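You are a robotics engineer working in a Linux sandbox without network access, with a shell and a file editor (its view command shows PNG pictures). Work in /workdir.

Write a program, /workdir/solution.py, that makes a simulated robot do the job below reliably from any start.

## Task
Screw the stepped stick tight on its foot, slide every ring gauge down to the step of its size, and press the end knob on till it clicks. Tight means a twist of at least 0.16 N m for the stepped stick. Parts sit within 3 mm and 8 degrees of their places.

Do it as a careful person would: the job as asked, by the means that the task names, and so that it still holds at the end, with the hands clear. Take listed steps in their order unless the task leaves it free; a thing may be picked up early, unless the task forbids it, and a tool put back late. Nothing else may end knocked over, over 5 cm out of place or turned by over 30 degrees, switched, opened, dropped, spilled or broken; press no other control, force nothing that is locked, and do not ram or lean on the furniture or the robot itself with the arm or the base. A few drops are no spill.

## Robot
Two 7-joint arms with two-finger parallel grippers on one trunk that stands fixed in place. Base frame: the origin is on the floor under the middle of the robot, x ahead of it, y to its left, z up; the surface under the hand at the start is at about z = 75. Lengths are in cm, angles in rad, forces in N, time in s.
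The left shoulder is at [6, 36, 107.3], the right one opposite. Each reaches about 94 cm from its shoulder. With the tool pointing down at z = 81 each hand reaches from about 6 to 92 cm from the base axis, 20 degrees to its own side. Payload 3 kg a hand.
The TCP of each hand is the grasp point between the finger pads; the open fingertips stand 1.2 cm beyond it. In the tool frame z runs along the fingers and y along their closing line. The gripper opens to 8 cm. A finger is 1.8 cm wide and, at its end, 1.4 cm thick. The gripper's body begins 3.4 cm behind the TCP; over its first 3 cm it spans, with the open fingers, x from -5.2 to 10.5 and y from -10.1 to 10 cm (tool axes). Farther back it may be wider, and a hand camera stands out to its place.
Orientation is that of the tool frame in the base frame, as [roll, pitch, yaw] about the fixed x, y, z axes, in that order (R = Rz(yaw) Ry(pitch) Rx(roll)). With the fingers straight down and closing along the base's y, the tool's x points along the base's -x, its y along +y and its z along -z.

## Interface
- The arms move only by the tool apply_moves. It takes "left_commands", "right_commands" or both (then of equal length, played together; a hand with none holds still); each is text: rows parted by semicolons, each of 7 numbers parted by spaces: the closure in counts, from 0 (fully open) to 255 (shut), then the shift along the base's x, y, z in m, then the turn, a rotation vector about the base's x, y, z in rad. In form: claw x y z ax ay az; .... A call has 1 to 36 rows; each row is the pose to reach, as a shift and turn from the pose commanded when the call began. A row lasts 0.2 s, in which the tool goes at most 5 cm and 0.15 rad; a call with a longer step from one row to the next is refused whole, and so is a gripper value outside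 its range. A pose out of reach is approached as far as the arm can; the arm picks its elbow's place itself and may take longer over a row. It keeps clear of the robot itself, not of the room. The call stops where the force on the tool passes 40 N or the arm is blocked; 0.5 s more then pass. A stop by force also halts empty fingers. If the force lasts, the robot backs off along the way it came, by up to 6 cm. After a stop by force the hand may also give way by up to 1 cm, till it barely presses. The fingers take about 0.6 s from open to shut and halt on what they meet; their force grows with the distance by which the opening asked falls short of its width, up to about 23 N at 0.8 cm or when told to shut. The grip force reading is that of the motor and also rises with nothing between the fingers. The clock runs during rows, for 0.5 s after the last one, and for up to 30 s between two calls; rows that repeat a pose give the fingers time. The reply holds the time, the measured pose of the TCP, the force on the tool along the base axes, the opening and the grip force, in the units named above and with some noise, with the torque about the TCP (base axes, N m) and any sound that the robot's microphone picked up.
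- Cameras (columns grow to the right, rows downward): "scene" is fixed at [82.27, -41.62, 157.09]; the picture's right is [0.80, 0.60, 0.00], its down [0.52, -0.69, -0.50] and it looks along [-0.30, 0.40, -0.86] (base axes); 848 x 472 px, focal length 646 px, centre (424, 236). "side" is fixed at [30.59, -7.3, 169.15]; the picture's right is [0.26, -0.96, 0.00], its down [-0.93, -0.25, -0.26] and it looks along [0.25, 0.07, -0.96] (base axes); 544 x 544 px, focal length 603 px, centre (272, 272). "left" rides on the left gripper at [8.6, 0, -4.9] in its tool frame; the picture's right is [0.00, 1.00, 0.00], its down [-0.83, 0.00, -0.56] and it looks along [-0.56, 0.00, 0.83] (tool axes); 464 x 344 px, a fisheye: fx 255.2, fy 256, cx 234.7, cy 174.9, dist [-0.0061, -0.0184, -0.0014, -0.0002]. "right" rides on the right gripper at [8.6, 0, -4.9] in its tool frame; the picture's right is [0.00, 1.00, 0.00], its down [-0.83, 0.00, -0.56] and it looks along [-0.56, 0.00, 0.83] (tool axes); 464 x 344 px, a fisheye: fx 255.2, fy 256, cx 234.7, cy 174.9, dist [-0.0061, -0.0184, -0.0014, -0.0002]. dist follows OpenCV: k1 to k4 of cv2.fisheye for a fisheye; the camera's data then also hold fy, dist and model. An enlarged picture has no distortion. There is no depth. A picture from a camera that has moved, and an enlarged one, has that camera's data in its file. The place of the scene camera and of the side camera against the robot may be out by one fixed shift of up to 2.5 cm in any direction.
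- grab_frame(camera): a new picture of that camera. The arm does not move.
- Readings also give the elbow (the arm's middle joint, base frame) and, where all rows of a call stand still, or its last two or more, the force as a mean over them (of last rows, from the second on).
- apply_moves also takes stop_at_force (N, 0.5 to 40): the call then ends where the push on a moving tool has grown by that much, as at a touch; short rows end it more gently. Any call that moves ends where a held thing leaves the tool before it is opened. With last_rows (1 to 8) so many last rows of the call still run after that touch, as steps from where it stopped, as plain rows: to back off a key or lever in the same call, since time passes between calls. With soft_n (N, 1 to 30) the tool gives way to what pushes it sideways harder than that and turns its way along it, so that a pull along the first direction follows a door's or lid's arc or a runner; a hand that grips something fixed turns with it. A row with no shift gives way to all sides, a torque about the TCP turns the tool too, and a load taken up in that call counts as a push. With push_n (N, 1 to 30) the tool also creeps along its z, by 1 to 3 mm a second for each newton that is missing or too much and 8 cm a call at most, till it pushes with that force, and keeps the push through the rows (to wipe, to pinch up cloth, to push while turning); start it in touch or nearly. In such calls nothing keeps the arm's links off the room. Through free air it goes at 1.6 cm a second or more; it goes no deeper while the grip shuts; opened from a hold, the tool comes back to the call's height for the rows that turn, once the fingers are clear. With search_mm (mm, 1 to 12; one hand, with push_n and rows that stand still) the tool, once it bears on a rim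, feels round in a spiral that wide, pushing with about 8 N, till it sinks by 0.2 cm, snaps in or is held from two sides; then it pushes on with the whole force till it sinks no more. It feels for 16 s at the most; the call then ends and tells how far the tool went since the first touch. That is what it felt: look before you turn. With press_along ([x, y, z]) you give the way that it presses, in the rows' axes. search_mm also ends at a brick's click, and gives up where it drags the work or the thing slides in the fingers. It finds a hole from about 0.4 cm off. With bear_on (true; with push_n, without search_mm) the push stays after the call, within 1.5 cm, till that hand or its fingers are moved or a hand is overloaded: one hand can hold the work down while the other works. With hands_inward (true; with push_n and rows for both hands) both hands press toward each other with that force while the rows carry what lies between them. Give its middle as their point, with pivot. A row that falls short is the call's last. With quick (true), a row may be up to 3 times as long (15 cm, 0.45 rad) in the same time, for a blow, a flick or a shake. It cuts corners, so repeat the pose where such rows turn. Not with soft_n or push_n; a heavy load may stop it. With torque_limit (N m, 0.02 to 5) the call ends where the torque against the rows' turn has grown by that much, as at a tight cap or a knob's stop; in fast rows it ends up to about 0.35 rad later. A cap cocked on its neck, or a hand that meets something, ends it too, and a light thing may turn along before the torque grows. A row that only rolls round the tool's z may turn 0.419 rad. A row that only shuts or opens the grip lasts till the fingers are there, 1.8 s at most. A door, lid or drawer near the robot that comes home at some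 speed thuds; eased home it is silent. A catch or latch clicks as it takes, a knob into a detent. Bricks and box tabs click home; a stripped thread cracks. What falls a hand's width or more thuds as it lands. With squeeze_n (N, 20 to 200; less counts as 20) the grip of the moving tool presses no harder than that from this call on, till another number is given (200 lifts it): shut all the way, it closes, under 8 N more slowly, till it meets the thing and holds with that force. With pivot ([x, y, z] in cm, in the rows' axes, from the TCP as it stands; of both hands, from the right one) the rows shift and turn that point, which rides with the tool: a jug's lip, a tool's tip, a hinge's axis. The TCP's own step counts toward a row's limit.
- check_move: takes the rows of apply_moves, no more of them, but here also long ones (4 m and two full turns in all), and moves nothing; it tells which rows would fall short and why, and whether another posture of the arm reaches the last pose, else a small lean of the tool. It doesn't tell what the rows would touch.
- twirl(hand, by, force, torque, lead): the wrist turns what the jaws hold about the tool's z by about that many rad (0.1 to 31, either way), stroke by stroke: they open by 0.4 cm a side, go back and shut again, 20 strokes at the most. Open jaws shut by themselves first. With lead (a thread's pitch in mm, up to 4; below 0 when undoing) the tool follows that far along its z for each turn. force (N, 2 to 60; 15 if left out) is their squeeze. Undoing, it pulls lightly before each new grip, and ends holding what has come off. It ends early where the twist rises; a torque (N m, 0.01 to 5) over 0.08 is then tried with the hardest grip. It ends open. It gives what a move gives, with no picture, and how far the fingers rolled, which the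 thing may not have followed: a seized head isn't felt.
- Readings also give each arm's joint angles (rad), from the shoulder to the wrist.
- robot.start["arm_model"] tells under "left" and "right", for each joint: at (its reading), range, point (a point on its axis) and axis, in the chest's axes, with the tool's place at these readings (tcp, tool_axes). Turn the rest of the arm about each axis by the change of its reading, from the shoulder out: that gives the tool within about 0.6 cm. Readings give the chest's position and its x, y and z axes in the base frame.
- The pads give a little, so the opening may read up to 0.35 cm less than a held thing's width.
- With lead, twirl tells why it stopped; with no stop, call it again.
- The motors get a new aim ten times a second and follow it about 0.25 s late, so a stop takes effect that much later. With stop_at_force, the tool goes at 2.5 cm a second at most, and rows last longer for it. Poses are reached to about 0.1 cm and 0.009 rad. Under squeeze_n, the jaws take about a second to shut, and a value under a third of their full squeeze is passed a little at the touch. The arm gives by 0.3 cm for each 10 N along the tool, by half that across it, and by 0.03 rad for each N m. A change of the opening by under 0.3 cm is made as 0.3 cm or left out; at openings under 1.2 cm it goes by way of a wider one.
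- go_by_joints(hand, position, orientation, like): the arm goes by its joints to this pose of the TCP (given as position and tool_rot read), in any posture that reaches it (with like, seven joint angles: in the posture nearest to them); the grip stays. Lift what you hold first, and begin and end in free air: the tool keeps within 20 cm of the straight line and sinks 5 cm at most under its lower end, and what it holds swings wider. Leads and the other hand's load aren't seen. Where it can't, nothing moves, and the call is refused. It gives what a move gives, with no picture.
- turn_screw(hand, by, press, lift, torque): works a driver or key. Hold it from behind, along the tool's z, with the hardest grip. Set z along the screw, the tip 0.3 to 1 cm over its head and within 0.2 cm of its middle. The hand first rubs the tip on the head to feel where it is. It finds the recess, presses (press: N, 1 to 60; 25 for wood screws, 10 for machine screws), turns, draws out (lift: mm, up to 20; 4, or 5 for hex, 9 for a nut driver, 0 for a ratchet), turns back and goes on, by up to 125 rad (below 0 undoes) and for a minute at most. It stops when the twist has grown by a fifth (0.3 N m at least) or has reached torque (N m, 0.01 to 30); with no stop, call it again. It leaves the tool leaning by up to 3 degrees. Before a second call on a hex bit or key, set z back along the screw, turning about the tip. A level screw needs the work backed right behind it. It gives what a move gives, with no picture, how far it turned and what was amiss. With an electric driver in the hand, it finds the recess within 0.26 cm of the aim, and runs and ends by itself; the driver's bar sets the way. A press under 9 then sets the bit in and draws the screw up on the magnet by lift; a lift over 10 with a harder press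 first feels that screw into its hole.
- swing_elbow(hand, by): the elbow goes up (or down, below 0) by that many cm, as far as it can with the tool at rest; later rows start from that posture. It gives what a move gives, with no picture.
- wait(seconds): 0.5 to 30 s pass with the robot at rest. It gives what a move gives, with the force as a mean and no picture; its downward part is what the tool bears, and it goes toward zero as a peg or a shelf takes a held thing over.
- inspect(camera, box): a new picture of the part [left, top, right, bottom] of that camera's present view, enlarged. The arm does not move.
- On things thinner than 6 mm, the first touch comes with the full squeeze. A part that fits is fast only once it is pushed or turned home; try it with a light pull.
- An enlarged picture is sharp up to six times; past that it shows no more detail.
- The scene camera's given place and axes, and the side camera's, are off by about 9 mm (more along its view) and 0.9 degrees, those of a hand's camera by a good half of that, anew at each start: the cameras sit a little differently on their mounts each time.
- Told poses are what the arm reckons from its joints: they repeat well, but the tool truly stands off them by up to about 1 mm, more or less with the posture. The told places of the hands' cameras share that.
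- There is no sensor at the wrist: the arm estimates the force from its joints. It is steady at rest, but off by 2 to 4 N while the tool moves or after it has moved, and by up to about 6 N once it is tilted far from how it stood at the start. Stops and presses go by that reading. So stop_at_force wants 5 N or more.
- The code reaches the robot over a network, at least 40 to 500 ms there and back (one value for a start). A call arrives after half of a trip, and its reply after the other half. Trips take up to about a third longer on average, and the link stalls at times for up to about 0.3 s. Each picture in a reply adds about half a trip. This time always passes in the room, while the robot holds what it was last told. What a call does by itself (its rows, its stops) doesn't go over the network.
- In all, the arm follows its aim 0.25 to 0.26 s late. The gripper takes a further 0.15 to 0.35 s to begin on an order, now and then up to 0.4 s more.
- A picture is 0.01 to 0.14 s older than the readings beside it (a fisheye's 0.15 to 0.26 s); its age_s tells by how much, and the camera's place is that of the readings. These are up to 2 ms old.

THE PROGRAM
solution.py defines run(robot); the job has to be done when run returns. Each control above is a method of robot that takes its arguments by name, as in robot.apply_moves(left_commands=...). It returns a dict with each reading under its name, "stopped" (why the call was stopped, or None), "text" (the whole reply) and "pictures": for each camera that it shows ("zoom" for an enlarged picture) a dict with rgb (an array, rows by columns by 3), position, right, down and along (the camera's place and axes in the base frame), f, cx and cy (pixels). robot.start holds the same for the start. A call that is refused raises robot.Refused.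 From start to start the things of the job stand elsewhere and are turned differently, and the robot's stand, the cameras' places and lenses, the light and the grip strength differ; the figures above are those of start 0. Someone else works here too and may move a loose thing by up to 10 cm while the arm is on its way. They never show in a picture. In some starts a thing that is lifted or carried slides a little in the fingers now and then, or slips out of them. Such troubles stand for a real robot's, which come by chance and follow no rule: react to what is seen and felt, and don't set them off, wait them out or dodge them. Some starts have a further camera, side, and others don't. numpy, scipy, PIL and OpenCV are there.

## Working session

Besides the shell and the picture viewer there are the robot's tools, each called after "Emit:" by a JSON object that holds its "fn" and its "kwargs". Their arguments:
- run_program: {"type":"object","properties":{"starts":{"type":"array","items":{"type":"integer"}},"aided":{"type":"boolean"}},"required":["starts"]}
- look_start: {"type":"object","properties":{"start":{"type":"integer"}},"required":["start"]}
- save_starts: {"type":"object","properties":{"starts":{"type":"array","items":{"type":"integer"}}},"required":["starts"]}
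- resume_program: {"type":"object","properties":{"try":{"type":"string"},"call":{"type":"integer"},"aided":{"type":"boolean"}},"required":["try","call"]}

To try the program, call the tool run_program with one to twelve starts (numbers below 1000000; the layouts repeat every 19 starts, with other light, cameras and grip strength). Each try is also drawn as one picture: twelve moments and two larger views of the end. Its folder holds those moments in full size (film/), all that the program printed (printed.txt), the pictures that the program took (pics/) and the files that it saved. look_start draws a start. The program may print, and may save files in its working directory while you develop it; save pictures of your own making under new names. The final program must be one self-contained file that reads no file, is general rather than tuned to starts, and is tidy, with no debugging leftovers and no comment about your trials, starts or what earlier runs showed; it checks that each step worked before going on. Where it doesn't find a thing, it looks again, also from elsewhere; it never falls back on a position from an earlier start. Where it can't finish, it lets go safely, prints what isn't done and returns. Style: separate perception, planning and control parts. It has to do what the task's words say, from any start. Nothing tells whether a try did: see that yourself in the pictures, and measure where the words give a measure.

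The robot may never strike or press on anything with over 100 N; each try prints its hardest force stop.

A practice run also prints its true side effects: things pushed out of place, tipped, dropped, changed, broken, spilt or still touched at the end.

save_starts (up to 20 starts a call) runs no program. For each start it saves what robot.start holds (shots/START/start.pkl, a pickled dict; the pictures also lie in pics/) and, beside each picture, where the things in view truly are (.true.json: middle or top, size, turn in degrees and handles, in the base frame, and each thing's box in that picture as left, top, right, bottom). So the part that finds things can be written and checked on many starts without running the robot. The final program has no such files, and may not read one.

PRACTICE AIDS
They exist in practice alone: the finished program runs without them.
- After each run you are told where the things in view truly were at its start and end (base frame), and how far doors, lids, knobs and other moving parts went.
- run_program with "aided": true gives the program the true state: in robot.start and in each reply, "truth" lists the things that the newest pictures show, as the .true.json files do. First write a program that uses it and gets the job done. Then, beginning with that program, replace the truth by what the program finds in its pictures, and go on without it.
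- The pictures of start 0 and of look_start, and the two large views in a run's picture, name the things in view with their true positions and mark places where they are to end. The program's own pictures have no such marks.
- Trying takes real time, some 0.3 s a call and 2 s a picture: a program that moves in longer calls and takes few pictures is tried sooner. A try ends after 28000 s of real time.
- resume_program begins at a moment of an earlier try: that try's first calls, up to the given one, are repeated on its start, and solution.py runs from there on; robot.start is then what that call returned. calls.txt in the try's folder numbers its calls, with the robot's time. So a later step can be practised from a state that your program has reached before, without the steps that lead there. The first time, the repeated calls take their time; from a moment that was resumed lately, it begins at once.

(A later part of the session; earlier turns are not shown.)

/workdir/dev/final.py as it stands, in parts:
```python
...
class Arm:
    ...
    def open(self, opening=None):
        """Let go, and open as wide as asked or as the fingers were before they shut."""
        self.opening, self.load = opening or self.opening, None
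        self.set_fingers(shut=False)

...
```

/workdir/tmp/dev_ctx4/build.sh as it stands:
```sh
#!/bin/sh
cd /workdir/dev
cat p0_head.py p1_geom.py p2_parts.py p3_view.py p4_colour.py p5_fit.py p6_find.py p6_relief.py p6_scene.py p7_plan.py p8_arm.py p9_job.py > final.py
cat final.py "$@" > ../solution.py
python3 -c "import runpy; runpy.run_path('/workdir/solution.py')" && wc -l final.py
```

Emit:
{"fn": "run_program", "kwargs": {"starts": [532010,532011,532015,532014]}}

```text
start 532010: the program ran to its end; ended at 964 s after 475 calls; force stops 0; side effects: none; picture: runs/068_start532010/film.png
truly, at the start (base frame, cm): blue ring gauge middle [68.4, -26.9, 75.4], turned 154.0 degrees; orange ring gauge middle [55.4, -18.2, 75.4], turned 14.0 degrees; green ring gauge middle [65.5, 7.9, 76.0], turned 116.0 degrees; purple ring gauge middle [74.6, 2.1, 75.4], turned 135.0 degrees; yellow ring gauge middle [55.8, 11.4, 75.4], turned 127.0 degrees; red ring gauge middle [78.5, -14.5, 75.4], turned -41.0 degrees; teal ring gauge middle [55.9, 7.1, 75.4], turned 30.0 degrees; stepped stick middle [68.3, 20.3, 76.2], turned -167.0 degrees; end knob middle [81.2, -5.7, 75.9], turned -38.0 degrees; stick board middle [60.0, 25.6, 76.0], turned -68.0 degrees; crucible middle [69.6, 43.3, 76.8], turned -80.0 degrees; crucible carriage middle [60.0, 43.0, 75.9], turned -93.0 degrees; gauge board middle [68.5, -10.5, 75.8], turned -90.0 degrees; plaster flask middle [69.5, 52.0, 78.3], turned -90.0 degrees; flask cradle middle [60.0, 51.5, 76.3], turned -86.0 degrees; flask chock middle [69.5, 52.0, 76.2], turned -90.0 degrees
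truly, at the end (base frame, cm): blue ring gauge middle [70.5, 6.5, 78.9], turned 127.0 degrees; orange ring gauge middle [70.5, 6.5, 80.4], turned -35.0 degrees; green ring gauge middle [70.5, 6.5, 82.0], turned 109.0 degrees; purple ring gauge middle [70.5, 6.5, 83.6], turned 177.0 degrees; yellow ring gauge middle [70.5, 6.5, 85.2], turned 88.0 degrees; red ring gauge middle [70.5, 6.5, 86.8], turned -21.0 degrees; teal ring gauge middle [70.5, 6.5, 88.4], turned -8.0 degrees; stepped stick middle [70.5, 6.5, 83.6], turned -45.0 degrees; end knob middle [70.5, 6.5, 90.6], turned -39.0 degrees
Setback: the blue ring gauge is not where it was.
Done: the stick is tight, and the rings and the knob are on.

start 532011: the program ran to its end; ended at 870 s after 442 calls; force stops 0; side effects: none; picture: runs/068_start532011/film.png
truly, at the start (base frame, cm): blue ring gauge middle [56.6, 11.9, 75.4], turned 97.0 degrees; orange ring gauge middle [70.7, -0.9, 75.4], turned -119.0 degrees; green ring gauge middle [50.8, -11.6, 75.4], turned -39.0 degrees; purple ring gauge middle [49.5, 7.6, 75.4], turned -99.0 degrees; yellow ring gauge middle [57.1, 5.5, 75.4], turned -103.0 degrees; red ring gauge middle [72.4, -6.1, 75.9], turned -158.0 degrees; teal ring gauge middle [57.3, -25.2, 75.4], turned 38.0 degrees; stepped stick middle [43.9, 25.7, 76.7], turned 170.0 degrees; end knob middle [63.9, 25.2, 75.9], turned -95.0 degrees; stick board middle [55.4, 24.1, 76.0], turned -91.0 degrees; crucible carriage middle [55.0, 43.0, 75.9], turned -93.0 degrees; crucible middle [64.6, 43.3, 76.8], turned -80.0 degrees; gauge board middle [63.5, -10.5, 75.8], turned -90.0 degrees; flask cradle middle [55.0, 51.5, 76.3], turned -86.0 degrees; plaster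 flask middle [64.5, 52.0, 78.3], turned -90.0 degrees; flask chock middle [64.5, 52.0, 76.2], turned -90.0 degrees
truly, at the end (base frame, cm): blue ring gauge middle [65.5, 6.5, 78.9], turned 86.0 degrees; orange ring gauge middle [65.5, 6.5, 80.4], turned -124.0 degrees; green ring gauge middle [65.5, 6.5, 82.0], turned 4.0 degrees; purple ring gauge middle [65.5, 6.5, 83.6], turned -155.0 degrees; yellow ring gauge middle [65.5, 6.5, 85.2], turned -123.0 degrees; red ring gauge middle [65.5, 6.5, 86.8], turned -155.0 degrees; teal ring gauge middle [65.5, 6.5, 88.4], turned -1.0 degrees; stepped stick middle [65.5, 6.5, 83.6], turned -12.0 degrees; end knob middle [65.5, 6.5, 90.6], turned 147.0 degrees; crucible carriage middle [55.0, 43.0, 75.9], turned -93.0 degrees
Setback: the purple ring gauge is not where it was.
Done: the stick is tight, and the rings and the knob are on.

start 532015: the program ran to its end; ended at 659 s after 273 calls; force stops 0; side effects: none; picture: runs/068_start532015/film.png
truly, at the start (base frame, cm): blue ring gauge middle [59.7, -1.8, 75.4], turned 92.0 degrees; orange ring gauge middle [64.7, -33.4, 76.3], turned -157.0 degrees; green ring gauge middle [57.3, -43.1, 75.4], turned 114.0 degrees; purple ring gauge middle [44.7, -22.7, 75.4], turned 125.0 degrees; yellow ring gauge middle [61.2, -16.2, 76.0], turned -110.0 degrees; red ring gauge middle [46.2, -3.8, 75.4], turned -151.0 degrees; teal ring gauge middle [75.8, -19.0, 75.4], turned 10.0 degrees; stepped stick middle [78.2, -3.9, 76.2], turned 147.0 degrees; end knob middle [72.4, -22.8, 75.9], turned 105.0 degrees; gauge board middle [59.7, -24.9, 75.8], turned -92.0 degrees; stick board middle [63.5, 8.5, 76.0], turned -90.0 degrees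; crucible carriage middle [55.0, 28.0, 75.9], turned -93.0 degrees; crucible middle [64.6, 28.3, 76.8], turned -80.0 degrees; flask cradle middle [55.0, 36.5, 76.3], turned -86.0 degrees; plaster flask middle [64.5, 37.0, 78.3], turned -90.0 degrees
truly, at the end (base frame, cm): blue ring gauge middle [65.5, -8.5, 78.9], turned 93.0 degrees; orange ring gauge middle [65.5, -8.5, 80.4], turned -68.0 degrees; green ring gauge middle [65.5, -8.5, 82.0], turned 64.0 degrees; purple ring gauge middle [44.7, -22.7, 75.4], turned 125.0 degrees; yellow ring gauge middle [61.2, -16.2, 76.0], turned -110.0 degrees; red ring gauge middle [46.2, -3.8, 75.4], turned -151.0 degrees; teal ring gauge middle [75.8, -19.0, 75.4], turned 10.0 degrees; stepped stick middle [65.5, -8.5, 83.6], turned 148.0 degrees; end knob middle [72.4, -22.8, 75.9], turned 105.0 degrees; stick board middle [63.5, 8.5, 76.0], turned -90.0 degrees; gauge board middle [59.7, -24.9, 75.8], turned -92.0 degrees; gauge leaflet middle [91.1, -4.9, 88.3], turned -88.0 degrees; crucible middle [64.6, 28.3, 76.8], turned -80.0 degrees; crucible carriage middle [55.0, 28.0, 75.9], turned -93.0 degrees; flask cradle middle [55.0, 36.5, 76.3], turned -86.0 degrees
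Setback: the right arm finds no way.
Setback: the right arm finds no way.
Setback: the right arm finds no way.
Setback: the right arm finds no way.
Setback: the right arm finds no way.
Setback: the right arm finds no way.
Setback: the right arm finds no way.
Setback: the right arm finds no way.
Not done: sliding down the green ring gauge, sliding down the purple ring gauge, sliding down the yellow ring gauge, sliding down the red ring gauge, sliding down the teal ring gauge, putting on the end knob, pressing the end knob till it clicks.

start 532014: the program ran to its end; ended at 1200 s after 515 calls; force stops 0; side effects: none; picture: runs/068_start532014/film.png
truly, at the start (base frame, cm): blue ring gauge middle [59.9, -15.1, 75.4], turned -137.0 degrees; orange ring gauge middle [73.8, 8.1, 75.4], turned 38.0 degrees; green ring gauge middle [64.4, -6.5, 75.4], turned -60.0 degrees; purple ring gauge middle [79.9, -21.3, 76.4], turned -50.0 degrees; yellow ring gauge middle [67.7, -12.5, 76.0], turned 78.0 degrees; red ring gauge middle [65.7, 8.4, 75.4], turned 36.0 degrees; teal ring gauge middle [61.8, -0.4, 75.4], turned -94.0 degrees; stepped stick middle [79.5, 4.6, 76.7], turned -20.0 degrees; end knob middle [89.0, 10.6, 75.9], turned -109.0 degrees; gauge board middle [76.4, -20.5, 75.8], turned -94.0 degrees; stick board middle [73.5, 18.5, 76.0], turned -90.0 degrees; crucible carriage middle [65.0, 38.0, 75.9], turned -93.0 degrees; crucible middle [74.6, 38.3, 76.8], turned -80.0 degrees; flask cradle middle [65.0, 46.5, 76.3], turned -86.0 degrees; plaster flask middle [74.5, 47.0, 78.3], turned -90.0 degrees
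truly, at the end (base frame, cm): blue ring gauge middle [75.5, 1.5, 78.9], turned 172.0 degrees; orange ring gauge middle [75.5, 1.5, 80.4], turned 9.0 degrees; green ring gauge middle [75.5, 1.5, 82.0], turned -28.0 degrees; purple ring gauge middle [75.5, 1.5, 83.6], turned -4.0 degrees; yellow ring gauge middle [75.5, 1.5, 85.2], turned 85.0 degrees; red ring gauge middle [75.5, 1.5, 86.8], turned 0.0 degrees; teal ring gauge middle [75.5, 1.5, 88.4], turned -63.0 degrees; stepped stick middle [75.5, 1.5, 83.6], turned -28.0 degrees; end knob middle [75.5, 1.5, 90.6], turned -109.0 degrees
Setback: the left arm was stopped: stopped in row 14 (left hand): the held thing left the tool; the commanded pose is now the measured one.
Setback: the purple ring gauge is not where it was.
Done: the stick is tight, and the rings and the knob are on.
```

```bash
cd /workdir/runs; ls 066_start532000 066_start532000/film; wc -l 066_start532000/calls.txt; ls 066_start532000/pics | wc -l
```

```text
066_start532000:
calls.txt
film
film.png
pics
printed.txt
solution.py

066_start532000/film:
00_0s.png
01_34s.png
02_57s.png
03_97s.png
04_144s.png
05_182s.png
06_288s.png
07_401s.png
08_519s.png
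09_726s.png
10_902s.png
11_1072s.png
559 066_start532000/calls.txt
338
```

View /workdir/runs/068_start532015/film.png

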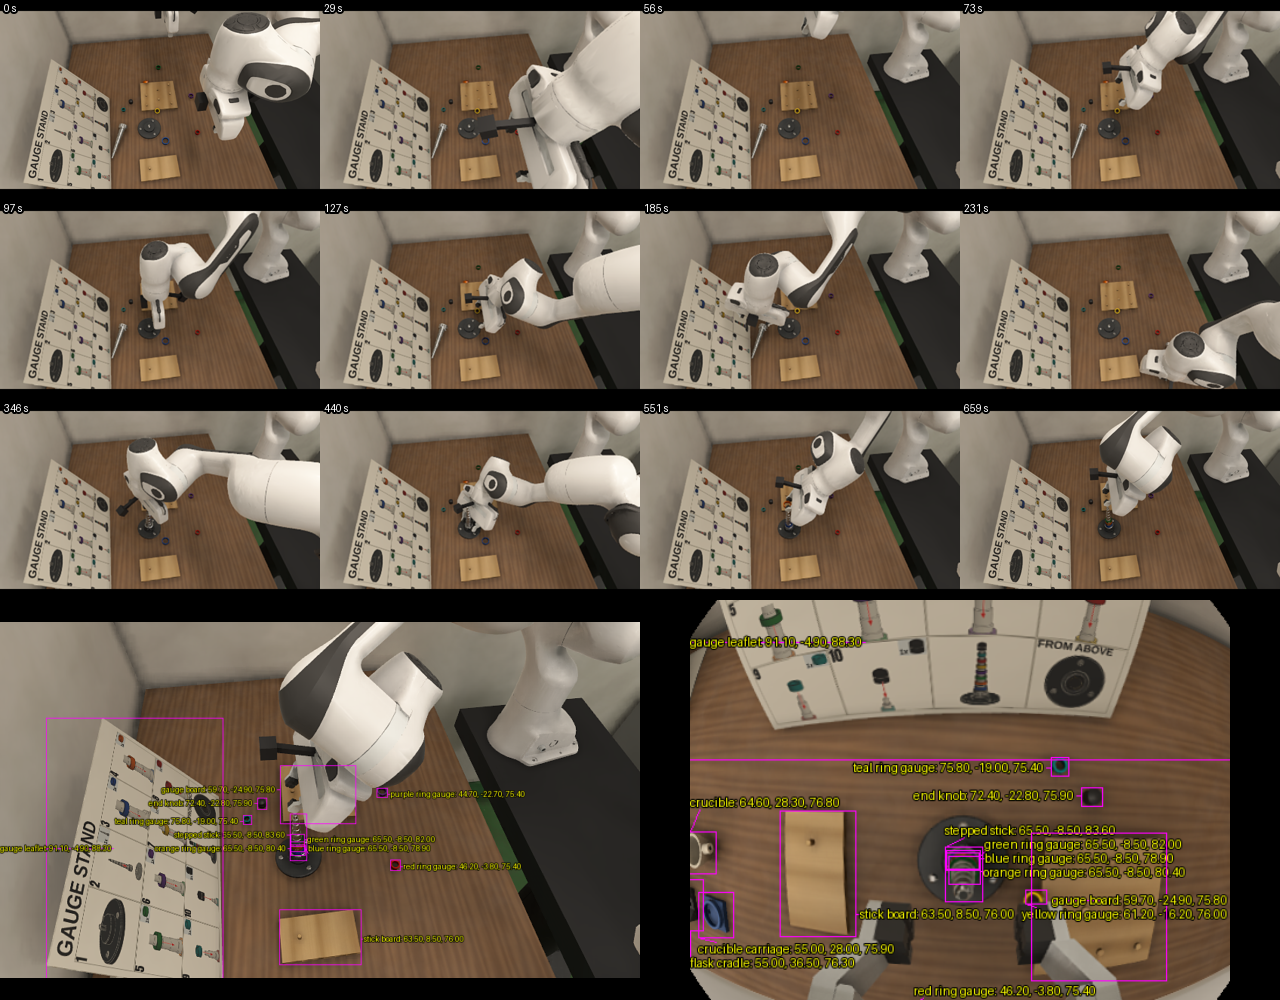

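```bash
cd /workdir/runs; sed -n 215,273p 068_start532015/calls.txt | tr '\n' ';'; echo; cd ../dev; cat p7_plan.py
```

```text
215 531.5 s apply_moves;216 534.5 s apply_moves;217 537.4 s apply_moves;218 539.3 s apply_moves;219 541.0 s apply_moves;220 541.4 s check_move;221 547.0 s apply_moves;222 548.3 s wait;223 548.7 s inspect;224 550.5 s apply_moves;225 557.5 s apply_moves;226 559.4 s apply_moves;227 559.8 s check_move;228 566.3 s apply_moves;229 567.7 s apply_moves;230 568.2 s inspect;231 569.7 s check_move;232 576.5 s apply_moves;233 579.5 s apply_moves;234 581.0 s apply_moves;235 581.4 s inspect;236 583.1 s apply_moves;237 586.2 s apply_moves;238 588.2 s apply_moves;239 590.0 s apply_moves;240 591.0 s check_move;241 595.7 s apply_moves;242 597.1 s wait;243 597.5 s inspect;244 599.2 s apply_moves;245 605.6 s apply_moves;246 607.5 s apply_moves;247 610.6 s wait;248 612.1 s apply_moves;249 614.6 s apply_moves;250 617.5 s wait;251 619.0 s apply_moves;252 620.3 s apply_moves;253 623.1 s wait;254 624.6 s apply_moves;255 626.0 s apply_moves;256 628.8 s wait;257 630.3 s apply_moves;258 631.6 s apply_moves;259 634.5 s wait;260 636.0 s apply_moves;261 637.3 s apply_moves;262 640.2 s wait;263 641.8 s apply_moves;264 643.1 s apply_moves;265 646.0 s wait;266 647.5 s apply_moves;267 648.7 s apply_moves;268 651.6 s wait;269 653.1 s apply_moves;270 654.4 s apply_moves;271 655.8 s wait;272 657.3 s apply_moves;273 658.6 s apply_moves;


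# ======================================================================================================
# Planning
# ======================================================================================================

HEADINGS = np.radians(np.arange(-180, 180, 10))
MOST_DROP = 3.5
THREADING_TILT = np.radians(38)


def stacked(poses):
    return np.array([pose.p for pose in poses]), np.array([pose.R for pose in poses])


def by_cost(cost, count):
    """The indices of the lowest finite costs, the lowest first."""
    return [k for k in np.argsort(cost)[:count] if np.isfinite(cost[k])]


def strain(arm, places, rotations):
    """A cost for N tool poses that grows toward the limits of the arm's reach, and is infinite beyond."""
    joints, reached = arm.kinematics.elbow_up(places, rotations)
    return np.where(reached, 5 * np.maximum(0.45 - arm.kinematics.slack(joints), 0), np.inf)


def off_easy_heading(arm, headings):
    """How far headings are from the one at which the hand points away from its own shoulder."""
    return np.abs(wrap(headings + 0.35 * arm.side))


def hand_cloud(opening, load=None):
    """Points on the whole hand and on what it holds."""
    held = [load.frame.to_world(load.shape.sparse_surface)] if load else []
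    return np.vstack([HAND_BODY, finger_points(opening, 0.1), *held])


def is_clear(relief, poses, cloud, margin=1.0):
    places, rotations = stacked(poses)
    return bool(np.all(relief.lowest(places, rotations, cloud, margin) + 0.2 < places[:, 2]))


def forearm_is_clear(kinematics, relief, postures):
    """For each posture whether the elbow and the forearm keep off the walls and all that is on the table."""
    _, _, joints, axes = kinematics.forward(postures)
    elbow, wrist, inward = joints[:, 3], joints[:, 4], -np.sign(kinematics.shoulder[1]) * axes[:, 5]
    middles = np.stack([*np.linspace(elbow, wrist, len(FOREARM) - 1), wrist + BESIDE_WRIST * inward], axis=1)
    lower_half = unit(np.vstack([circle(1.0, 8), circle(1.0, 8) - UP, -UP]))
    points = middles[:, :, None] + FOREARM[:, None, None] * lower_half - UP
    return np.all(relief.top_under(points, 2.6) < points[..., 2], axis=(1, 2))


def elbow_astray(arm):
    """How far an arm's elbow is from where it would be if it were right up."""
    kinematics = arm.kinematics
    usual = kinematics.elbow_up(*kinematics.forward(arm.joints)[:2])[0][0]
    return float(np.linalg.norm(np.subtract(*kinematics.forward([usual, arm.joints])[2][:, 3])))


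def swivels(kinematics, relief, cloud, joints):
    """The postures that an arm can change to with the hand and the forearm clear, the most usual first.

    There are none while the first and the third joint are in line."""
    if abs(joints[1]) < 0.1:
        return
    for posture in kinematics.swivelled(joints):
        between = np.linspace(joints, posture, 7)
        sway = [Pose(p, R) for p, R in zip(*kinematics.forward(between)[:2])]
        if is_clear(relief, sway, cloud) and forearm_is_clear(kinematics, relief, between[2:]).all():
            yield posture


def plan_legs(arm, relief, cloud, path, beyond):
    """A path in legs that keep the forearm clear, also on a further path; or None.

    Each leg comes with the posture that the arm is to take before it, if it is to change."""
    kinematics, whole = arm.kinematics, [*path, *beyond]
    postures = kinematics.along(arm.joints, whole)
    if postures is None:
        return None
    clear = forearm_is_clear(kinematics, relief, postures)
    if not forearm_is_clear(kinematics, relief, arm.joints)[0]:
        # From a tight place the arm needs a few steps to get away.
        clear[:min(np.argmax(clear), 6)] = True
    if clear.all():
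        return [(None, path)]
    latest, plans = min(np.argmin(clear), len(path)), []
    for cut in {latest, latest * 2 // 3, latest // 3, 0}:
        for posture in swivels(kinematics, relief, cloud, postures[cut - 1] if cut else arm.joints):
            after = kinematics.along(posture, whole[cut:])
            if after is not None and forearm_is_clear(kinematics, relief, after).all():
                plans.append((abs([posture, *after][-1][2]), [(None, path[:cut]), (posture, path[cut:])]))
                break
    return min(plans, key=lambda plan: plan[0])[1] if plans else None


def routes(start, goal, relief, cloud):
    """Paths from one pose to another that rise just clear of what lies between, the best first."""
    for margin, laps in itertools.product((1.6, 0.8), (0, 1, -1)):
        places, rotations = stacked([start, *poses_between(start, goal, laps, step=1.5, step_angle=0.06)])
        needed = ndimage.maximum_filter1d(relief.lowest(places, rotations, cloud, margin) + margin, 5)
        z = np.maximum(places[:, 2], needed)
        places[:, 2] = np.minimum(np.maximum.accumulate(z), np.maximum.accumulate(z[::-1])[::-1])
        if z.max() < TABLE + 60:
            kept = [0, *range(0, len(z) - 1, 2), -1, -1]
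            corners = [start, *(Pose(places[k], rotations[k]) for k in kept), goal]
            yield [pose for a, b in zip(corners, corners[1:]) for pose in poses_between(a, b, step=3.2)]


def looking_at(arm, point, heading, tilt, distance, off_middle=0.0):
    """The tool pose at which the arm's camera sees a point from a distance."""
    axes = tool_axes(np.radians(heading), np.radians(tilt))
    camera = axes @ arm.camera.R
    return Pose(point - unit(camera[:, 2] + off_middle * camera[:, 0]) * distance - axes @ arm.camera.p, axes)


def side_views(scene, arm):
    """Poses from which the arm's camera sees the whole stand from the side."""
    poses = [looking_at(arm, scene.foot.at(9.0), arm.side * heading, tilt, 20.0)
             for tilt in (-20, -8) for heading in (100, 140, 180, 60)]
    return [pose for pose in poses if is_clear(scene.relief(), [pose], hand_cloud(8.0))]


def calibration_views(scene, arm):
    """Poses that show the foot from near and far and from several sides."""
    poses = [looking_at(arm, scene.foot.at(1.0), arm.side * heading, *rest) for heading, *rest in
             [(0, 34, 32), (0, 34, 18), (30, 45, 20, 0.25), (90, 10, 19, -0.3), (180, 0, 20), (180, 0, 30, 0.3)]]
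    return [pose for pose in poses if is_clear(scene.relief(), [pose], hand_cloud(0.0), margin=2.0)]


def held_tilt(held):
    """The tilt that the tool has when the part it holds is upright."""
    return float(np.arctan2(held.axis[0], -held.axis[2]))


def as_held(part, pose):
    """A part in the frame of the tool. A ring is the same either way up, and is taken the way that suits."""
    held = part.seen_from(pose)
    return held.flipped() if part.shape.bore and not -1.3 < held_tilt(held) <= np.pi - 1.3 else held


@dataclass(frozen=True)
class Grasp:
    """A way to take a part: the tool's pose, the fingers' opening, and the least and most width that they shut to."""
    arm: "Arm"
    part: Part
    pose: Pose
    opening: float
    widths: tuple
    cost: float

    @property
    def held(self):
        return as_held(self.part, self.pose)


def grasp_poses(part, grip, closing, fingers, reliefs, margin):
    """Tool poses with the pads on a stretch of the part and the hand clear, and a cost for each.

    closing holds the lines that the fingers may close along; the reliefs are those without and with the part."""
    down = unit(closing * closing[:, 2:] - UP)
    plumb = np.stack([np.cross(closing, down), closing, down], axis=-1)
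    tilts, shifts = np.array(list(itertools.product((-14, 0, 12, 24, 32, 38), (0.0, -0.35, 0.35)))).T
    rotations = (plumb[:, None] @ turn(np.outer(np.radians(tilts), [0, 1, 0]))).reshape(-1, 3, 3)
    places = (part.at(np.mean(grip)) + 0.3 * UP + shifts[:, None] * plumb[:, None, :, 0]).reshape(-1, 3)
    if grip is STICK.grip:
        # Near the pads' corner, so that the shoulder of the next step passes their edge as the stick swings.
        toward_collar = -rotations[:, :, 0] * np.sign(rotations[:, :, 0] @ part.axis)[:, None] * part.lies
        places = part.at(np.mean(grip)) - 0.37 * toward_collar - 0.62 * rotations[:, :, 2]
    places[:, 2] = np.max([places[:, 2], reliefs[0].lowest(places, rotations, fingers, margin) + 0.18,
                           reliefs[1].lowest(places, rotations, HAND_BODY, margin + 0.6) + 0.1], axis=0)
    line = part.at(np.linspace(*grip, 12)[:, None])
    overlap = on_pads((line - places[:, None]) @ rotations).mean(axis=1)
    cost = 3 * (1 - overlap) + np.tile(np.abs(shifts), len(plumb)) + 2 * np.abs(rotations[:, 2, 1])
    good = overlap > (0.9 if part.shape is STICK else 0.4)
    return places[good], rotations[good], cost[good]


def best_tilt(shape):
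    """A ring is best held aslant, so that the stick passes the hand."""
    return THREADING_TILT if shape.bore else 0.0


def plan_grasps(scene, arms, part, tilt=0.0, grip=None, shunned=(), askew=False):
    """Ways to take a part from above, the best first. Those like the shunned ones come late.

    The fingers close square to the part's axis, or askew along any level line, which will do for moving it."""
    shape, grip, grasps = part.shape, grip or part.shape.grip, []
    reliefs, width = (scene.relief(shape), scene.relief()), 2 * shape.radius_at(np.mean(grip))
    closing, narrowest = circle(1.0, 72 if abs(part.axis[2]) < 0.5 else 36) @ part.frame.R.T, width
    if askew:
        closing, narrowest, width = circle(1.0, 36), min(width, shape.length), np.hypot(width, shape.length)
    closing = closing[np.abs(closing[:, 2]) < 0.45]
    widths = narrowest - 0.4, width + (0.12 if shape is STICK else 0.3)
    for play, margin, risk in ((1.2, 0.4, 0.0), (0.7, 0.2, 1.0), (0.7, 0.0, 2.5)):
        fingers = finger_points(width + play, narrowest)
        places, rotations, cost = grasp_poses(part, grip, closing, fingers, reliefs, margin)
        if not len(cost):
            continue
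        poses = [Pose(p, R) for p, R in zip(places, rotations)]
        tilts = (np.arcsin(rotations[:, 2, 0]) if shape is STICK or askew
                 else np.array([held_tilt(as_held(part, pose)) for pose in poses]))
        cost += risk + 2.5 * np.abs(tilts - tilt)
        for failed in shunned:
            if failed.part.shape is shape:
                cost += 2.0 * np.abs(rotations[:, :, 1] @ failed.pose.R[:, 1]) ** 8
        for arm in arms:
            far_side = np.maximum(-arm.side * part.middle[1] / 15 + 0.5, 0)
            total = (cost + far_side + 0.2 * off_easy_heading(arm, np.arctan2(rotations[:, 1, 0], rotations[:, 0, 0]))
                     + np.maximum(strain(arm, places, rotations), strain(arm, places + 8 * UP, rotations)))
            grasps += [Grasp(arm, part, poses[k], width + play, widths, total[k]) for k in by_cost(total, 25)]
    return sorted(grasps, key=lambda grasp: grasp.cost)


def upright_axes(held, headings):
    """The tool's axes at these headings that hold a part upright."""
    axes = tool_axes(0.0, held_tilt(held))
    return turn(np.multiply.outer(headings, UP)) @ turn_onto(axes @ held.axis, UP) @ axes


def seating(scene, held, opening, headings):
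    """Tool poses at these headings that hold a part in its place, and how far over each the hand must stop."""
    rotations = upright_axes(held, headings)
    places = scene.place_of(held.shape).origin - rotations @ held.origin
    relief, width = scene.relief(held.shape), 2 * held.shape.radius_at(np.mean(held.shape.grip))
    lowest = np.maximum(relief.lowest(places, rotations, HAND_BODY, 1.6, off_stand=0.2) + 0.3,
                        relief.lowest(places, rotations, finger_points(opening, width), 0.4, off_stand=0.1) + 0.1)
    return places, rotations, np.maximum(lowest - places[:, 2], 0)


def can_be_seated(scene, grasp):
    """Whether a ring or the knob can go to its place just as it is grasped."""
    drop, tilt = seating(scene, grasp.held, grasp.opening, np.zeros(1))[2][0], held_tilt(grasp.held)
    return drop < MOST_DROP and -0.3 < tilt < 1.05 if grasp.part.shape.bore else drop < 0.2 and abs(tilt) < 1.5


def entry_height(shape):
    """How far over its place a part meets the stud or the stick's tip."""
    return STUD_TOP - BOSS_TOP if shape is STICK else STICK.length - shape.seat


def plan_hovering(scene, arm, held, opening, gap, turned=0.0):
    """Poses that hold a part in line with the stand, a gap over the stud or the tip, the best first.

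    The best heading is the arm's easiest, turned by so much."""
    places, rotations, drops = seating(scene, held, opening, HEADINGS)
    above = places + (entry_height(held.shape) + gap) * UP
    cost = (drops + 0.5 * off_easy_heading(arm, HEADINGS - turned)
            + np.maximum(strain(arm, places, rotations), strain(arm, above, rotations)))
    return [Pose(above[k], rotations[k]) for k in by_cost(cost, 8) if drops[k] < MOST_DROP + 2]


def threading_hold(ring):
    """How a ring sits in the hand that threads it."""
    return Part(ring, np.zeros(3), UP).seen_from(Pose((RING_HEIGHT / 2 + 0.3) * UP, tool_axes(0.0, THREADING_TILT)))


def plan_lowering(scene, pose, held, opening):
    """How far over its place a held part is, and the lowest that the hand can bring it at this heading."""
    heading = np.arctan2(pose.R[1, 0], pose.R[0, 0])
    over = pose.to_world(held.origin)[2] - scene.place_of(held.shape).origin[2]
    return over, seating(scene, held, opening, np.array([heading]))[2][0]


def erecting_path(grasp):
    """The way from a grasp of the lying stick's top step to the stick standing on its collar."""
    stick, start = grasp.part, grasp.pose
    hinge = unit(np.cross(stick.axis, UP))
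    rim = stick.origin - STICK.radius * np.cross(hinge, stick.axis)
    grip = stick.at(np.mean(STICK.grip))
    lean = turn_vector(turn_onto(start.R[:, 2], -UP))
    path = []
    for share in np.linspace(0, 1, 25)[1:]:
        righted = turn(share * lean)
        place = rim + turn(share * stick.tilt * hinge) @ (grip - rim) + righted @ (start.p - grip)
        path.append(Pose(place, righted @ start.R))
    return path


def can_be_erected(scene, grasp):
    """Whether the stick stands already, or can swing upright between the pads with the hand clear and in reach."""
    if not grasp.part.lies:
        return True
    path = erecting_path(grasp)
    return (abs(grasp.pose.R[2, 1]) < 0.05 and is_clear(scene.relief(STICK), path[2:], HAND_BODY)
            and np.isfinite(strain(grasp.arm, *stacked([path[-1].shifted(5.0 * UP)]))[0]))


def free_spots(scene, part):
    """Places on the bare table with room for the hand all around, the nearest to a part first."""
    grid, relief = Relief.grid, scene.relief(part.shape)
    room = ndimage.distance_transform_edt(relief.heights == 0)[::5, ::5] / grid.scale - part.shape.length / 2
    spots = grid.points()[::5, ::5]
    off_foot = np.linalg.norm((spots - scene.foot.origin)[..., :2], axis=-1)
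    allowed = ((spots[..., 0] > 40) & (spots[..., 0] < scene.foot.origin[0] + 3) & (np.abs(spots[..., 1]) < 36)
               & (off_foot > 13 + part.shape.length / 2) & (room > 2.0))
    cost = np.linalg.norm(spots - part.middle, axis=-1) + 12 * np.maximum(4.5 - room, 0)
    return [spots[row, column] for column, row in peaks(np.where(allowed, -cost, -999), -998, 5, 4)]


def at_rest(part):
    """How a part comes to lie when it is let go just over the bare table."""
    if part.shape is STICK and part.lies:
        return lying_stick(part, *STICK_RESTS[0])
    return Part(part.shape, np.append(part.middle[:2], TABLE), UP)


def plan_setting_down(scene, arm, held, opening):
    """Poses that lay a held part on a free spot: the stick as it is, the others as flat as the hand can."""
    now, relief = arm.pose, scene.relief(held.shape)
    heading = now.swing_and_twist()[1]
    if held.shape is STICK:
        rotations = turn(np.outer(HEADINGS - heading, UP)) @ now.R
    else:
        rotations = tool_axes(HEADINGS, np.clip(held_tilt(held), -0.25, THREADING_TILT + 0.05))
    plans = []
    for spot in free_spots(scene, held.carried_by(now)):
        places = spot - rotations @ held.middle
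        places[:, 2] = relief.lowest(places, rotations, hand_cloud(opening, held), 0.6) + 0.05
        cost = (10 * (places[:, 2] - places[:, 2].min()) + 0.3 * np.abs(wrap(HEADINGS - heading))
                + strain(arm, places, rotations))
        plans += [Pose(places[k], rotations[k]) for k in by_cost(cost, 3) if places[k, 2] < places[:, 2].min() + 0.3]
    return plans


COLLAR_OPENING = 5.0


def on_collar(foot, heading):
    """The tool pose that takes the collar with the pads' corners, leaned so that the camera passes the stick."""
    axes = turn(np.radians(11) * level(heading)) @ tool_axes(heading, np.radians(40))
    to_corner = axes @ [-np.sin(np.radians(40)), 0.0, np.cos(np.radians(40))]
    return Pose(foot.at(BOSS_TOP + 1.52) - 0.65 * to_corner - 0.25 * level(heading), axes)


def plan_tightening(scene, arms):
    """Strokes that turn the collar clockwise, each as an arm and its poses, the best first."""
    poses = [on_collar(scene.foot, heading) for heading in HEADINGS]
    places, rotations = stacked(poses)
    relief = scene.relief(STICK)
    blocked = places[:, 2] < np.maximum(relief.lowest(places, rotations, HAND_BODY, 0.8) + 0.1,
                                        relief.lowest(places, rotations, finger_points(COLLAR_OPENING), 0.2) + 0.1)
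    plans = []
    for arm in arms:
        cost = np.where(blocked, np.inf, strain(arm, places, rotations) + 0.3 * off_easy_heading(arm, HEADINGS))
        for count, shortness in ((6, 0.0), (4, 1.5)):
            worst = np.max([np.roll(cost, back) for back in range(count)], axis=0) + shortness
            plans += [(worst[k], arm, [on_collar(scene.foot, HEADINGS[k] - np.radians(2.5 * n))
                                       for n in range(4 * count - 3)]) for k in by_cost(worst, 3)]
    return [plan[1:] for plan in sorted(plans, key=lambda plan: plan[0])]
```

```bash
cd /workdir/dev; cat wrap.py; cat dl.py; ./build.sh wrap.py; grep -n "class Kinematics" -A110 p1_geom.py
```

```text
# ---- dev wrapper (not part of the final program)
import pickle as _pk, time as _tm, sys as _sys, traceback as _tb
_run=run; STOP_ON_BLOCK=True
def run(robot):
    LOG=[]; T={t['name']:t for t in robot.start.get('truth',[]) or []}; NOW=[0.0]; N=[0]; ELB={'left':[],'right':[]}; EV=[]; CALLS=[]
    np.set_printoptions(precision=2,suppress=True,linewidth=250)
    import builtins as _b; TR=open('trace.txt','w',buffering=1)
    def say(*a): _b.print('%5.0f #%d'%(NOW[0],N[0]),*a,file=TR)
    def both(*a): _b.print(' '.join(map(str,a))[:110]); _b.print(*a,file=TR)
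    globals()['print']=both
    class R:
        Refused=robot.Refused; start=robot.start
        def __getattr__(s,n):
            def f(**k):
                r=getattr(robot,n)(**k); N[0]+=1
                CALLS.append((n,k,{a:b for a,b in r.items() if a not in('pictures','truth')}))
                if 't' in r:
                    NOW[0]=r['t']
                    for h in ELB: ELB[h].append(r[h+'_elbow'])
                for t in r.get('truth',[]) or []: T[t['name']]=t
                for cam,p in (r.get('pictures') or {}).items():
                    fr=_sys._getframe(3); tag=fr.f_code.co_name
                    if tag[0]=='<': tag=fr.f_back.f_code.co_name
                    LOG.append(dict({a:b for a,b in p.items() if a!='rgb'},png=cv2.imencode('.jpg',p['rgb'][:,:,::-1],[1,97])[1],cam=k.get('camera'),tag=tag,t=NOW[0],truth=r.get('truth')))
                ex=[l for l in r['text'].split('\n') if l.startswith('heard')]
                if n=='twirl': ex=[l for l in r['text'].split('\n') if not l.startswith(('t:','left_','right_','chest'))]
                if (r.get('stopped') and 'as much as' not in r['stopped']) or ex: say('   ',n,r.get('stopped'),ex)
                if 'blocked' in (r.get('stopped') or ''):
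                    say({a:np.array(b) for a,b in r.items() if a.endswith(('position','rot','angles','elbow','force'))})
                    if STOP_ON_BLOCK: raise KeyError('blocked')
                return r
            return f
    g=globals()
    def err(p):
        t=T.get(p.shape.name)
        return '' if t is None or 'truth' not in robot.start else ' err%s tilt %.0f/%s'%(p.middle-t['centre'],np.degrees(p.tilt),t['tilt'])
    def hook(name,show):
        f=g[name]
        def w(*a,**k):
            r=f(*a,**k); EV.append((name,len(LOG),NOW[0],[(x.shape.name,x.origin,x.axis) for x in (*a,*(r if isinstance(r,tuple) else ())) if isinstance(x,Part)],{h.hand:(h.mount.error,h.mount.offset,h.mount.cast) for h in JOB[0].arms}))
            say('  ',name,'p%d'%(len(LOG)-1),show(r,*a)); return r
        g[name]=w
    mv=lambda r,p,*a:'%s %.2f moved%s tilt %.1f%s'%(p.shape.name[:6],r[1],r[0].origin-p.origin,np.degrees(r[0].tilt),err(r[0]))
    hook('find_again',mv); _fn=g['fit_near']
    def fn(r,v,*a):
        x=_fn(r,v,*a)
        if len(v)==2 and _sys._getframe(1).f_code.co_name=='look_again': say('   second look p%d'%(len(LOG)-1),mv(x,r))
        return x
    g['fit_near']=fn
    hook('find_in_hand',mv); hook('axis_as_seen',lambda r,*a:r)
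    hook('stick_on_foot',lambda r,*a:r); hook('find_on_stick',lambda r,v,s,st:'%s %.2f over %.2f%s'%(s.name[:6],r[1],r[0].origin[2]-st.origin[2]-s.seat,err(r[0])))
    hook('has_turned',lambda r,a,b,s:(r,round(float(unit(ink_on_stick(a,s).ravel())@unit(ink_on_stick(b,s).ravel())),2)))
    hook('read_scene',lambda r,*a:'foot %s '%r.foot.origin+'; '.join('%s %s %.0f'%(s.name[:4],p.middle.round(1),np.degrees(p.tilt)) for s,p in r.loose.items())+' MISSING %s'%[s.name for s in LOOSE[len(r.stand):] if s not in r.loose])
    JOB=[None]
    def meth(cls,name,before=None,after=None):
        f=getattr(cls,name)
        def w(self,*a,**k):
            if cls is Job: JOB[0]=self
            if before and not (name=='take_posture' and self.pose.p[2]>117): say(name,before(self,*a,**k))
            r=f(self,*a,**k)
            if after: say('  ',name,after(self,r,*a,**k))
            return r
        setattr(cls,name,w)
    meth(Job,'in_turn')
    for n in ('survey','mount_stick','screw_stick','tighten_collar','put_on_knob','press_knob','recover'): meth(Job,n,lambda s:'')
    meth(Job,'slide_on_ring',lambda s,r:r.name); meth(Job,'lead_down',lambda s,r:r.name); meth(Job,'put_aside',lambda s,p:p.shape.name)
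    meth(Job,'calibrate',after=lambda s,r:[(a.mount.error,a.mount.offset) for a in s.arms])
    meth(Job,'take',after=lambda s,r,gs:r and '%s h%.0f t%.0f c%.1f w%.2f z%.2f'%(r.arm.hand,np.degrees(r.pose.swing_and_twist()[1]),np.degrees(held_tilt(r.held)),r.cost,r.arm.width,r.pose.p[2]))
    meth(Job,'straighten',after=lambda s,r,a:'%.0f'%elbow_astray(a)) if 0 else None
    meth(Arm,'take_posture',lambda s,j:'' if 0 else '%s %s -> %s at %s'%(s.hand,s.joints[:3],j[:3],s.pose.p.round(0)))
    f0=Arm.rise
    def rise(self,height,step=3.0,touch=None):
        z=self.pose.p[2]; r=f0(self,height,step,touch)
        if touch or -0.3<height<0: say('     down %.2f of %.2f'%(z-self.pose.p[2],-height),'TOUCH' if r else '','F',self.reading('force'),'' if not self.load or not JOB[0].scene else 'over %.2f'%(self.pose.to_world(self.load.origin)[2]-JOB[0].scene.place_of(self.load.shape).origin[2]))
        return r
    Arm.rise=rise
    meth(Arm,'feel_down',after=lambda s,r,f:[l for l in s.readings['text'].split('\n') if 'since the first' in l or l.startswith('stopped')])
    meth(Arm,'press_down',after=lambda s,r,f:(s.pose.p,s.heard_click))
    if STOP_ON_BLOCK:
        fin=Job.finish; Job.finish=lambda s: None if _sys.exc_info()[0] else fin(s)
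    try: _run(R())
    except Exception: _tb.print_exc(file=_sys.stdout)
    finally:
        _pk.dump(dict(log=LOG,ev=EV,calls=CALLS,start={k:v for k,v in robot.start.items()}),open('log.pkl','wb'))
        E={h:np.array(v) for h,v in ELB.items()}
        say('END pics',len(LOG),'cpu %.0f'%_tm.process_time(),'elbow ymax %.0f ymin %.0f zmin %.0f'%(E['left'][:,1].max(),E['right'][:,1].min(),min(e[:,2].min() for e in E.values())))
import os; os.environ['OMP_NUM_THREADS']=os.environ['OPENBLAS_NUM_THREADS']='1'
import pickle,glob,sys,time
exec(''.join(open('/workdir/dev/'+f).read() for f in sorted(glob.glob('p[0-8]_*.py',root_dir='/workdir/dev'))))
np.set_printoptions(precision=2,suppress=True,linewidth=220); cv2.setNumThreads(1)
SH={s.name:s for s in [FOOT,*LOOSE]}
def load(run): return pickle.load(open(f'/workdir/runs/{run}/log.pkl','rb'))
def mounts(ev):
    M={}
    for h,(e,o,c) in ev[4].items(): M[h]=Mount(); M[h].error,M[h].offset,M[h].cast=e,o,c
    return M
def view(D,i,M):
    p=D['log'][i]; return View(np.ascontiguousarray(cv2.imdecode(p['png'],1)[:,:,::-1]),camera_pose(p),p['f'],(p['cx'],p['cy']),M[p['cam']])
def parts(ev): return [Part(SH[n],o,a) for n,o,a in ev[3]]
def truth(D,i): return {t['name']:t for t in D['log'][i]['truth'] or []}
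def draw(view,part,im=None,col=(0,255,0),r=8):
    im=np.ascontiguousarray(np.clip(view.rgb[:,:,::-1],0,255).astype(np.uint8)) if im is None else im
    pts=np.vstack([f[0] for f in features(part,view.pose.p)])
    for u in view.project(pts):
        if abs(u).max()<3000: cv2.circle(im,(int(round(u[0]*16)),int(round(u[1]*16))),r,col,-1,cv2.LINE_AA,4)
    return im
def sheet(ims,size=500,labels=None):
    out=[]
    for k,im in enumerate(ims):
        s=size/max(im.shape[:2]); im=cv2.resize(im,None,fx=s,fy=s,interpolation=cv2.INTER_AREA if s<1 else cv2.INTER_LINEAR)
        c=np.zeros((size,size,3),np.uint8); c[:im.shape[0],:im.shape[1]]=im
        if labels: cv2.putText(c,str(labels[k]),(4,14),0,0.5,(0,255,255),1)
        out.append(c)
    n=max(1,1500//size)
    while len(out)%n and len(out)>n: out.append(np.zeros_like(out[0]))
    cv2.imwrite('/workdir/tmp/sheet.png',np.vstack([np.hstack(out[k:k+n]) for k in range(0,len(out),n)]))
2327 final.py
91:class Kinematics:
92-    """One arm's joints, worked for many postures at a time."""
93-
94-    def __init__(self, model, chest_position, chest_axes):
95-        chest = Pose(np.array(chest_position, float), np.array(chest_axes, float).T)
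96-        self.rest = np.array(model["at"], float)
97-        self.low, self.high = np.array(model["range"], float).T
98-        self.points = chest.to_world(model["point"])
99-        self.axes = unit(np.array(model["axis"], float) @ chest.R.T)
100-        axes = Rotation.from_matrix(chest.R @ np.array(model["tool_axes"], float).T).as_matrix()
101-        self.tool = Pose(chest.to_world(model["tcp"]), axes)
102-        self.shoulder = self.points[0]
103-        self.cross = np.array([np.cross(axis, np.eye(3)).T for axis in self.axes])
104-
105-    def forward(self, joints):
106-        """For N postures: the TCP, the tool's axes, and each joint's point and axis."""
107-        delta = np.atleast_2d(joints) - self.rest
108-        R = np.broadcast_to(np.eye(3), (len(delta), 3, 3))
109-        shift = np.zeros((len(delta), 3))
110-        points, axes = np.empty((2, len(delta), 7, 3))
111-        for j, (point, axis, K) in enumerate(zip(self.points, self.axes, self.cross)):
112-            points[:, j], axes[:, j] = R @ point + shift, R @ axis
113-            angle = delta[:, j, None, None]
114-            R = R @ (np.eye(3) + np.sin(angle) * K + (1 - np.cos(angle)) * (K @ K))
115-            shift = points[:, j] - R @ point
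116-        return R @ self.tool.p + shift, R @ self.tool.R, points, axes
117-
118-    def solve(self, positions, rotations, seeds, rounds=12):
119-        """Postures near the seeds for N poses, and whether each is reached."""
120-        joints = np.array(np.broadcast_to(seeds, (len(positions), 7)))
121-        for _ in range(rounds + 1):
122-            tcp, R, points, axes = self.forward(joints)
123-            miss = np.hstack([(positions - tcp) / 30, turn_vector(rotations @ R.transpose(0, 2, 1))])
124-            size = np.linalg.norm(miss, axis=1)
125-            if size.max() < 1e-3:
126-                break
127-            J = np.concatenate([np.cross(axes, tcp[:, None] - points) / 30, axes], axis=2)
128-            gain = np.linalg.solve(J.transpose(0, 2, 1) @ J + 2e-3 * np.eye(6), miss[..., None])
129-            step = (J @ gain)[..., 0]
130-            step *= np.minimum(1, 0.5 / np.maximum(np.abs(step).max(axis=1, keepdims=True), 1e-9))
131-            joints = np.clip(joints + step, self.low + 0.02, self.high - 0.02)
132-            joints[:, 3] = np.maximum(joints[:, 3], STRETCHED_ELBOW)
133-        return joints, size < 4e-3
134-
135-    def slack(self, joints):
136-        """How far each posture is from a joint's end or a stretched elbow."""
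137-        room = np.minimum(joints - self.low, self.high - joints).min(axis=-1)
138-        return np.minimum(room, joints[..., 3] - STRETCHED_ELBOW)
139-
140-    def elbow_up(self, positions, rotations):
141-        """Postures with the elbow up for N poses, and whether each is reached."""
142-        wrist = positions - 20 * rotations[:, :, 2] - self.shoulder
143-        bearing = np.arctan2(wrist[:, 1], wrist[:, 0])
144-        seeds = np.tile([0.0, 0.5, 0.0, 1.7, 0.0, 1.1, 0.0], (len(positions), 1))
145-        seeds[:, 0] = bearing * np.sign(self.axes[0, 2])
146-        R = self.forward(seeds)[1]
147-        lean = np.cross(R[:, :, 2], rotations[:, :, 2])
148-        cosine = np.sum(R[:, :, 2] * rotations[:, :, 2], axis=1)
149-        R = turn(unit(lean) * np.arccos(np.clip(cosine, -1, 1))[:, None]) @ R
150-        roll = np.arctan2(np.sum(R[:, :, 1] * rotations[:, :, 0], axis=1),
151-                          np.sum(R[:, :, 0] * rotations[:, :, 0], axis=1))
152-        middle = (self.low[6] + self.high[6]) / 2
153-        seeds[:, 6] = middle + wrap(roll * np.sign(self.axes[6] @ self.tool.R[:, 2]) - middle)
154-        return self.solve(positions, rotations, seeds, rounds=20)
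155-
156-    def swivelled(self, joints):
157-        """Postures close to this one that leave the tool where it is, the nearest to elbow up first."""
158-        tcp, R, _, _ = self.forward(joints)
159-        to_usual = (self.elbow_up(tcp, R)[0][0] - joints) * (1, 1, 1, 0, 0, 0, 0)
160-        seeds = joints + np.vstack([np.outer([1.0, 0.7, 0.4, 0.0], to_usual),
161-                                    np.outer([-0.3, 0.3, -0.6, 0.6, -0.9, 0.9], [1, 0, -1, 0, 0, 0, 0])])
162-        postures, reached = self.solve(tcp.repeat(len(seeds), axis=0), R.repeat(len(seeds), axis=0), seeds)
163-        sway = np.linalg.norm(self.forward((postures + joints) / 2)[0] - tcp, axis=1)
164-        close = reached & (sway < 6.0) & (np.abs(postures - joints).max(axis=1) < 1.4)
165-        return sorted(postures[close], key=lambda posture: np.linalg.norm((posture - joints - to_usual)[:3]))
166-
167-    def along(self, joints, path):
168-        """The postures along a path of poses, or None if the arm can't follow it."""
169-        postures = []
170-        for pose in path:
171-            joints, reached = self.solve(pose.p[None], pose.R[None], joints, rounds=6)
172-            if not reached[0]:
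173-                return None
174-            postures.append(joints[0])
175-        return np.array(postures)
```

Emit:
{"fn": "run_program", "kwargs": {"starts": [532015]}}

```text
start 532015: the program ran to its end; ended at 1146 s after 492 calls; force stops 0; side effects: none; picture: runs/069_start532015/film.png
truly, at the start (base frame, cm): blue ring gauge middle [59.7, -1.8, 75.4], turned 92.0 degrees; orange ring gauge middle [64.7, -33.4, 76.3], turned -157.0 degrees; green ring gauge middle [57.3, -43.1, 75.4], turned 114.0 degrees; purple ring gauge middle [44.7, -22.7, 75.4], turned 125.0 degrees; yellow ring gauge middle [61.2, -16.2, 76.0], turned -110.0 degrees; red ring gauge middle [46.2, -3.8, 75.4], turned -151.0 degrees; teal ring gauge middle [75.8, -19.0, 75.4], turned 10.0 degrees; stepped stick middle [78.2, -3.9, 76.2], turned 147.0 degrees; end knob middle [72.4, -22.8, 75.9], turned 105.0 degrees; gauge board middle [59.7, -24.9, 75.8], turned -92.0 degrees; stick board middle [63.5, 8.5, 76.0], turned -90.0 degrees; crucible carriage middle [55.0, 28.0, 75.9], turned -93.0 degrees; crucible middle [64.6, 28.3, 76.8], turned -80.0 degrees; flask cradle middle [55.0, 36.5, 76.3], turned -86.0 degrees; plaster flask middle [64.5, 37.0, 78.3], turned -90.0 degrees
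truly, at the end (base frame, cm): blue ring gauge middle [65.5, -8.5, 78.9], turned 94.0 degrees; orange ring gauge middle [65.5, -8.5, 80.4], turned -41.0 degrees; green ring gauge middle [65.5, -8.5, 82.0], turned 83.0 degrees; purple ring gauge middle [65.5, -8.5, 83.6], turned 5.0 degrees; yellow ring gauge middle [65.5, -8.5, 85.2], turned -139.0 degrees; red ring gauge middle [65.5, -8.5, 86.8], turned -142.0 degrees; teal ring gauge middle [65.5, -8.5, 88.4], turned -101.0 degrees; stepped stick middle [65.5, -8.5, 83.6], turned 138.0 degrees; end knob middle [65.5, -8.5, 90.6], turned 115.0 degrees; flask cradle middle [55.0, 36.5, 76.3], turned -86.0 degrees
Setback: the green ring gauge is not where it was.
Setback: the right arm was stopped: stopped in row 9 (right hand): the held thing left the tool; the commanded
Done: the stick is tight, and the rings and the knob are on.
```

```bash
cd /workdir; cat > solution.py <<'E'
import pickle
def run(robot):
    s=robot.start
    pickle.dump({k:v for k,v in s.items()},open('state.pkl','wb'))
    print([k for k in s])
    print(s['text'][-900:])
E
```

```text
(no output)
```

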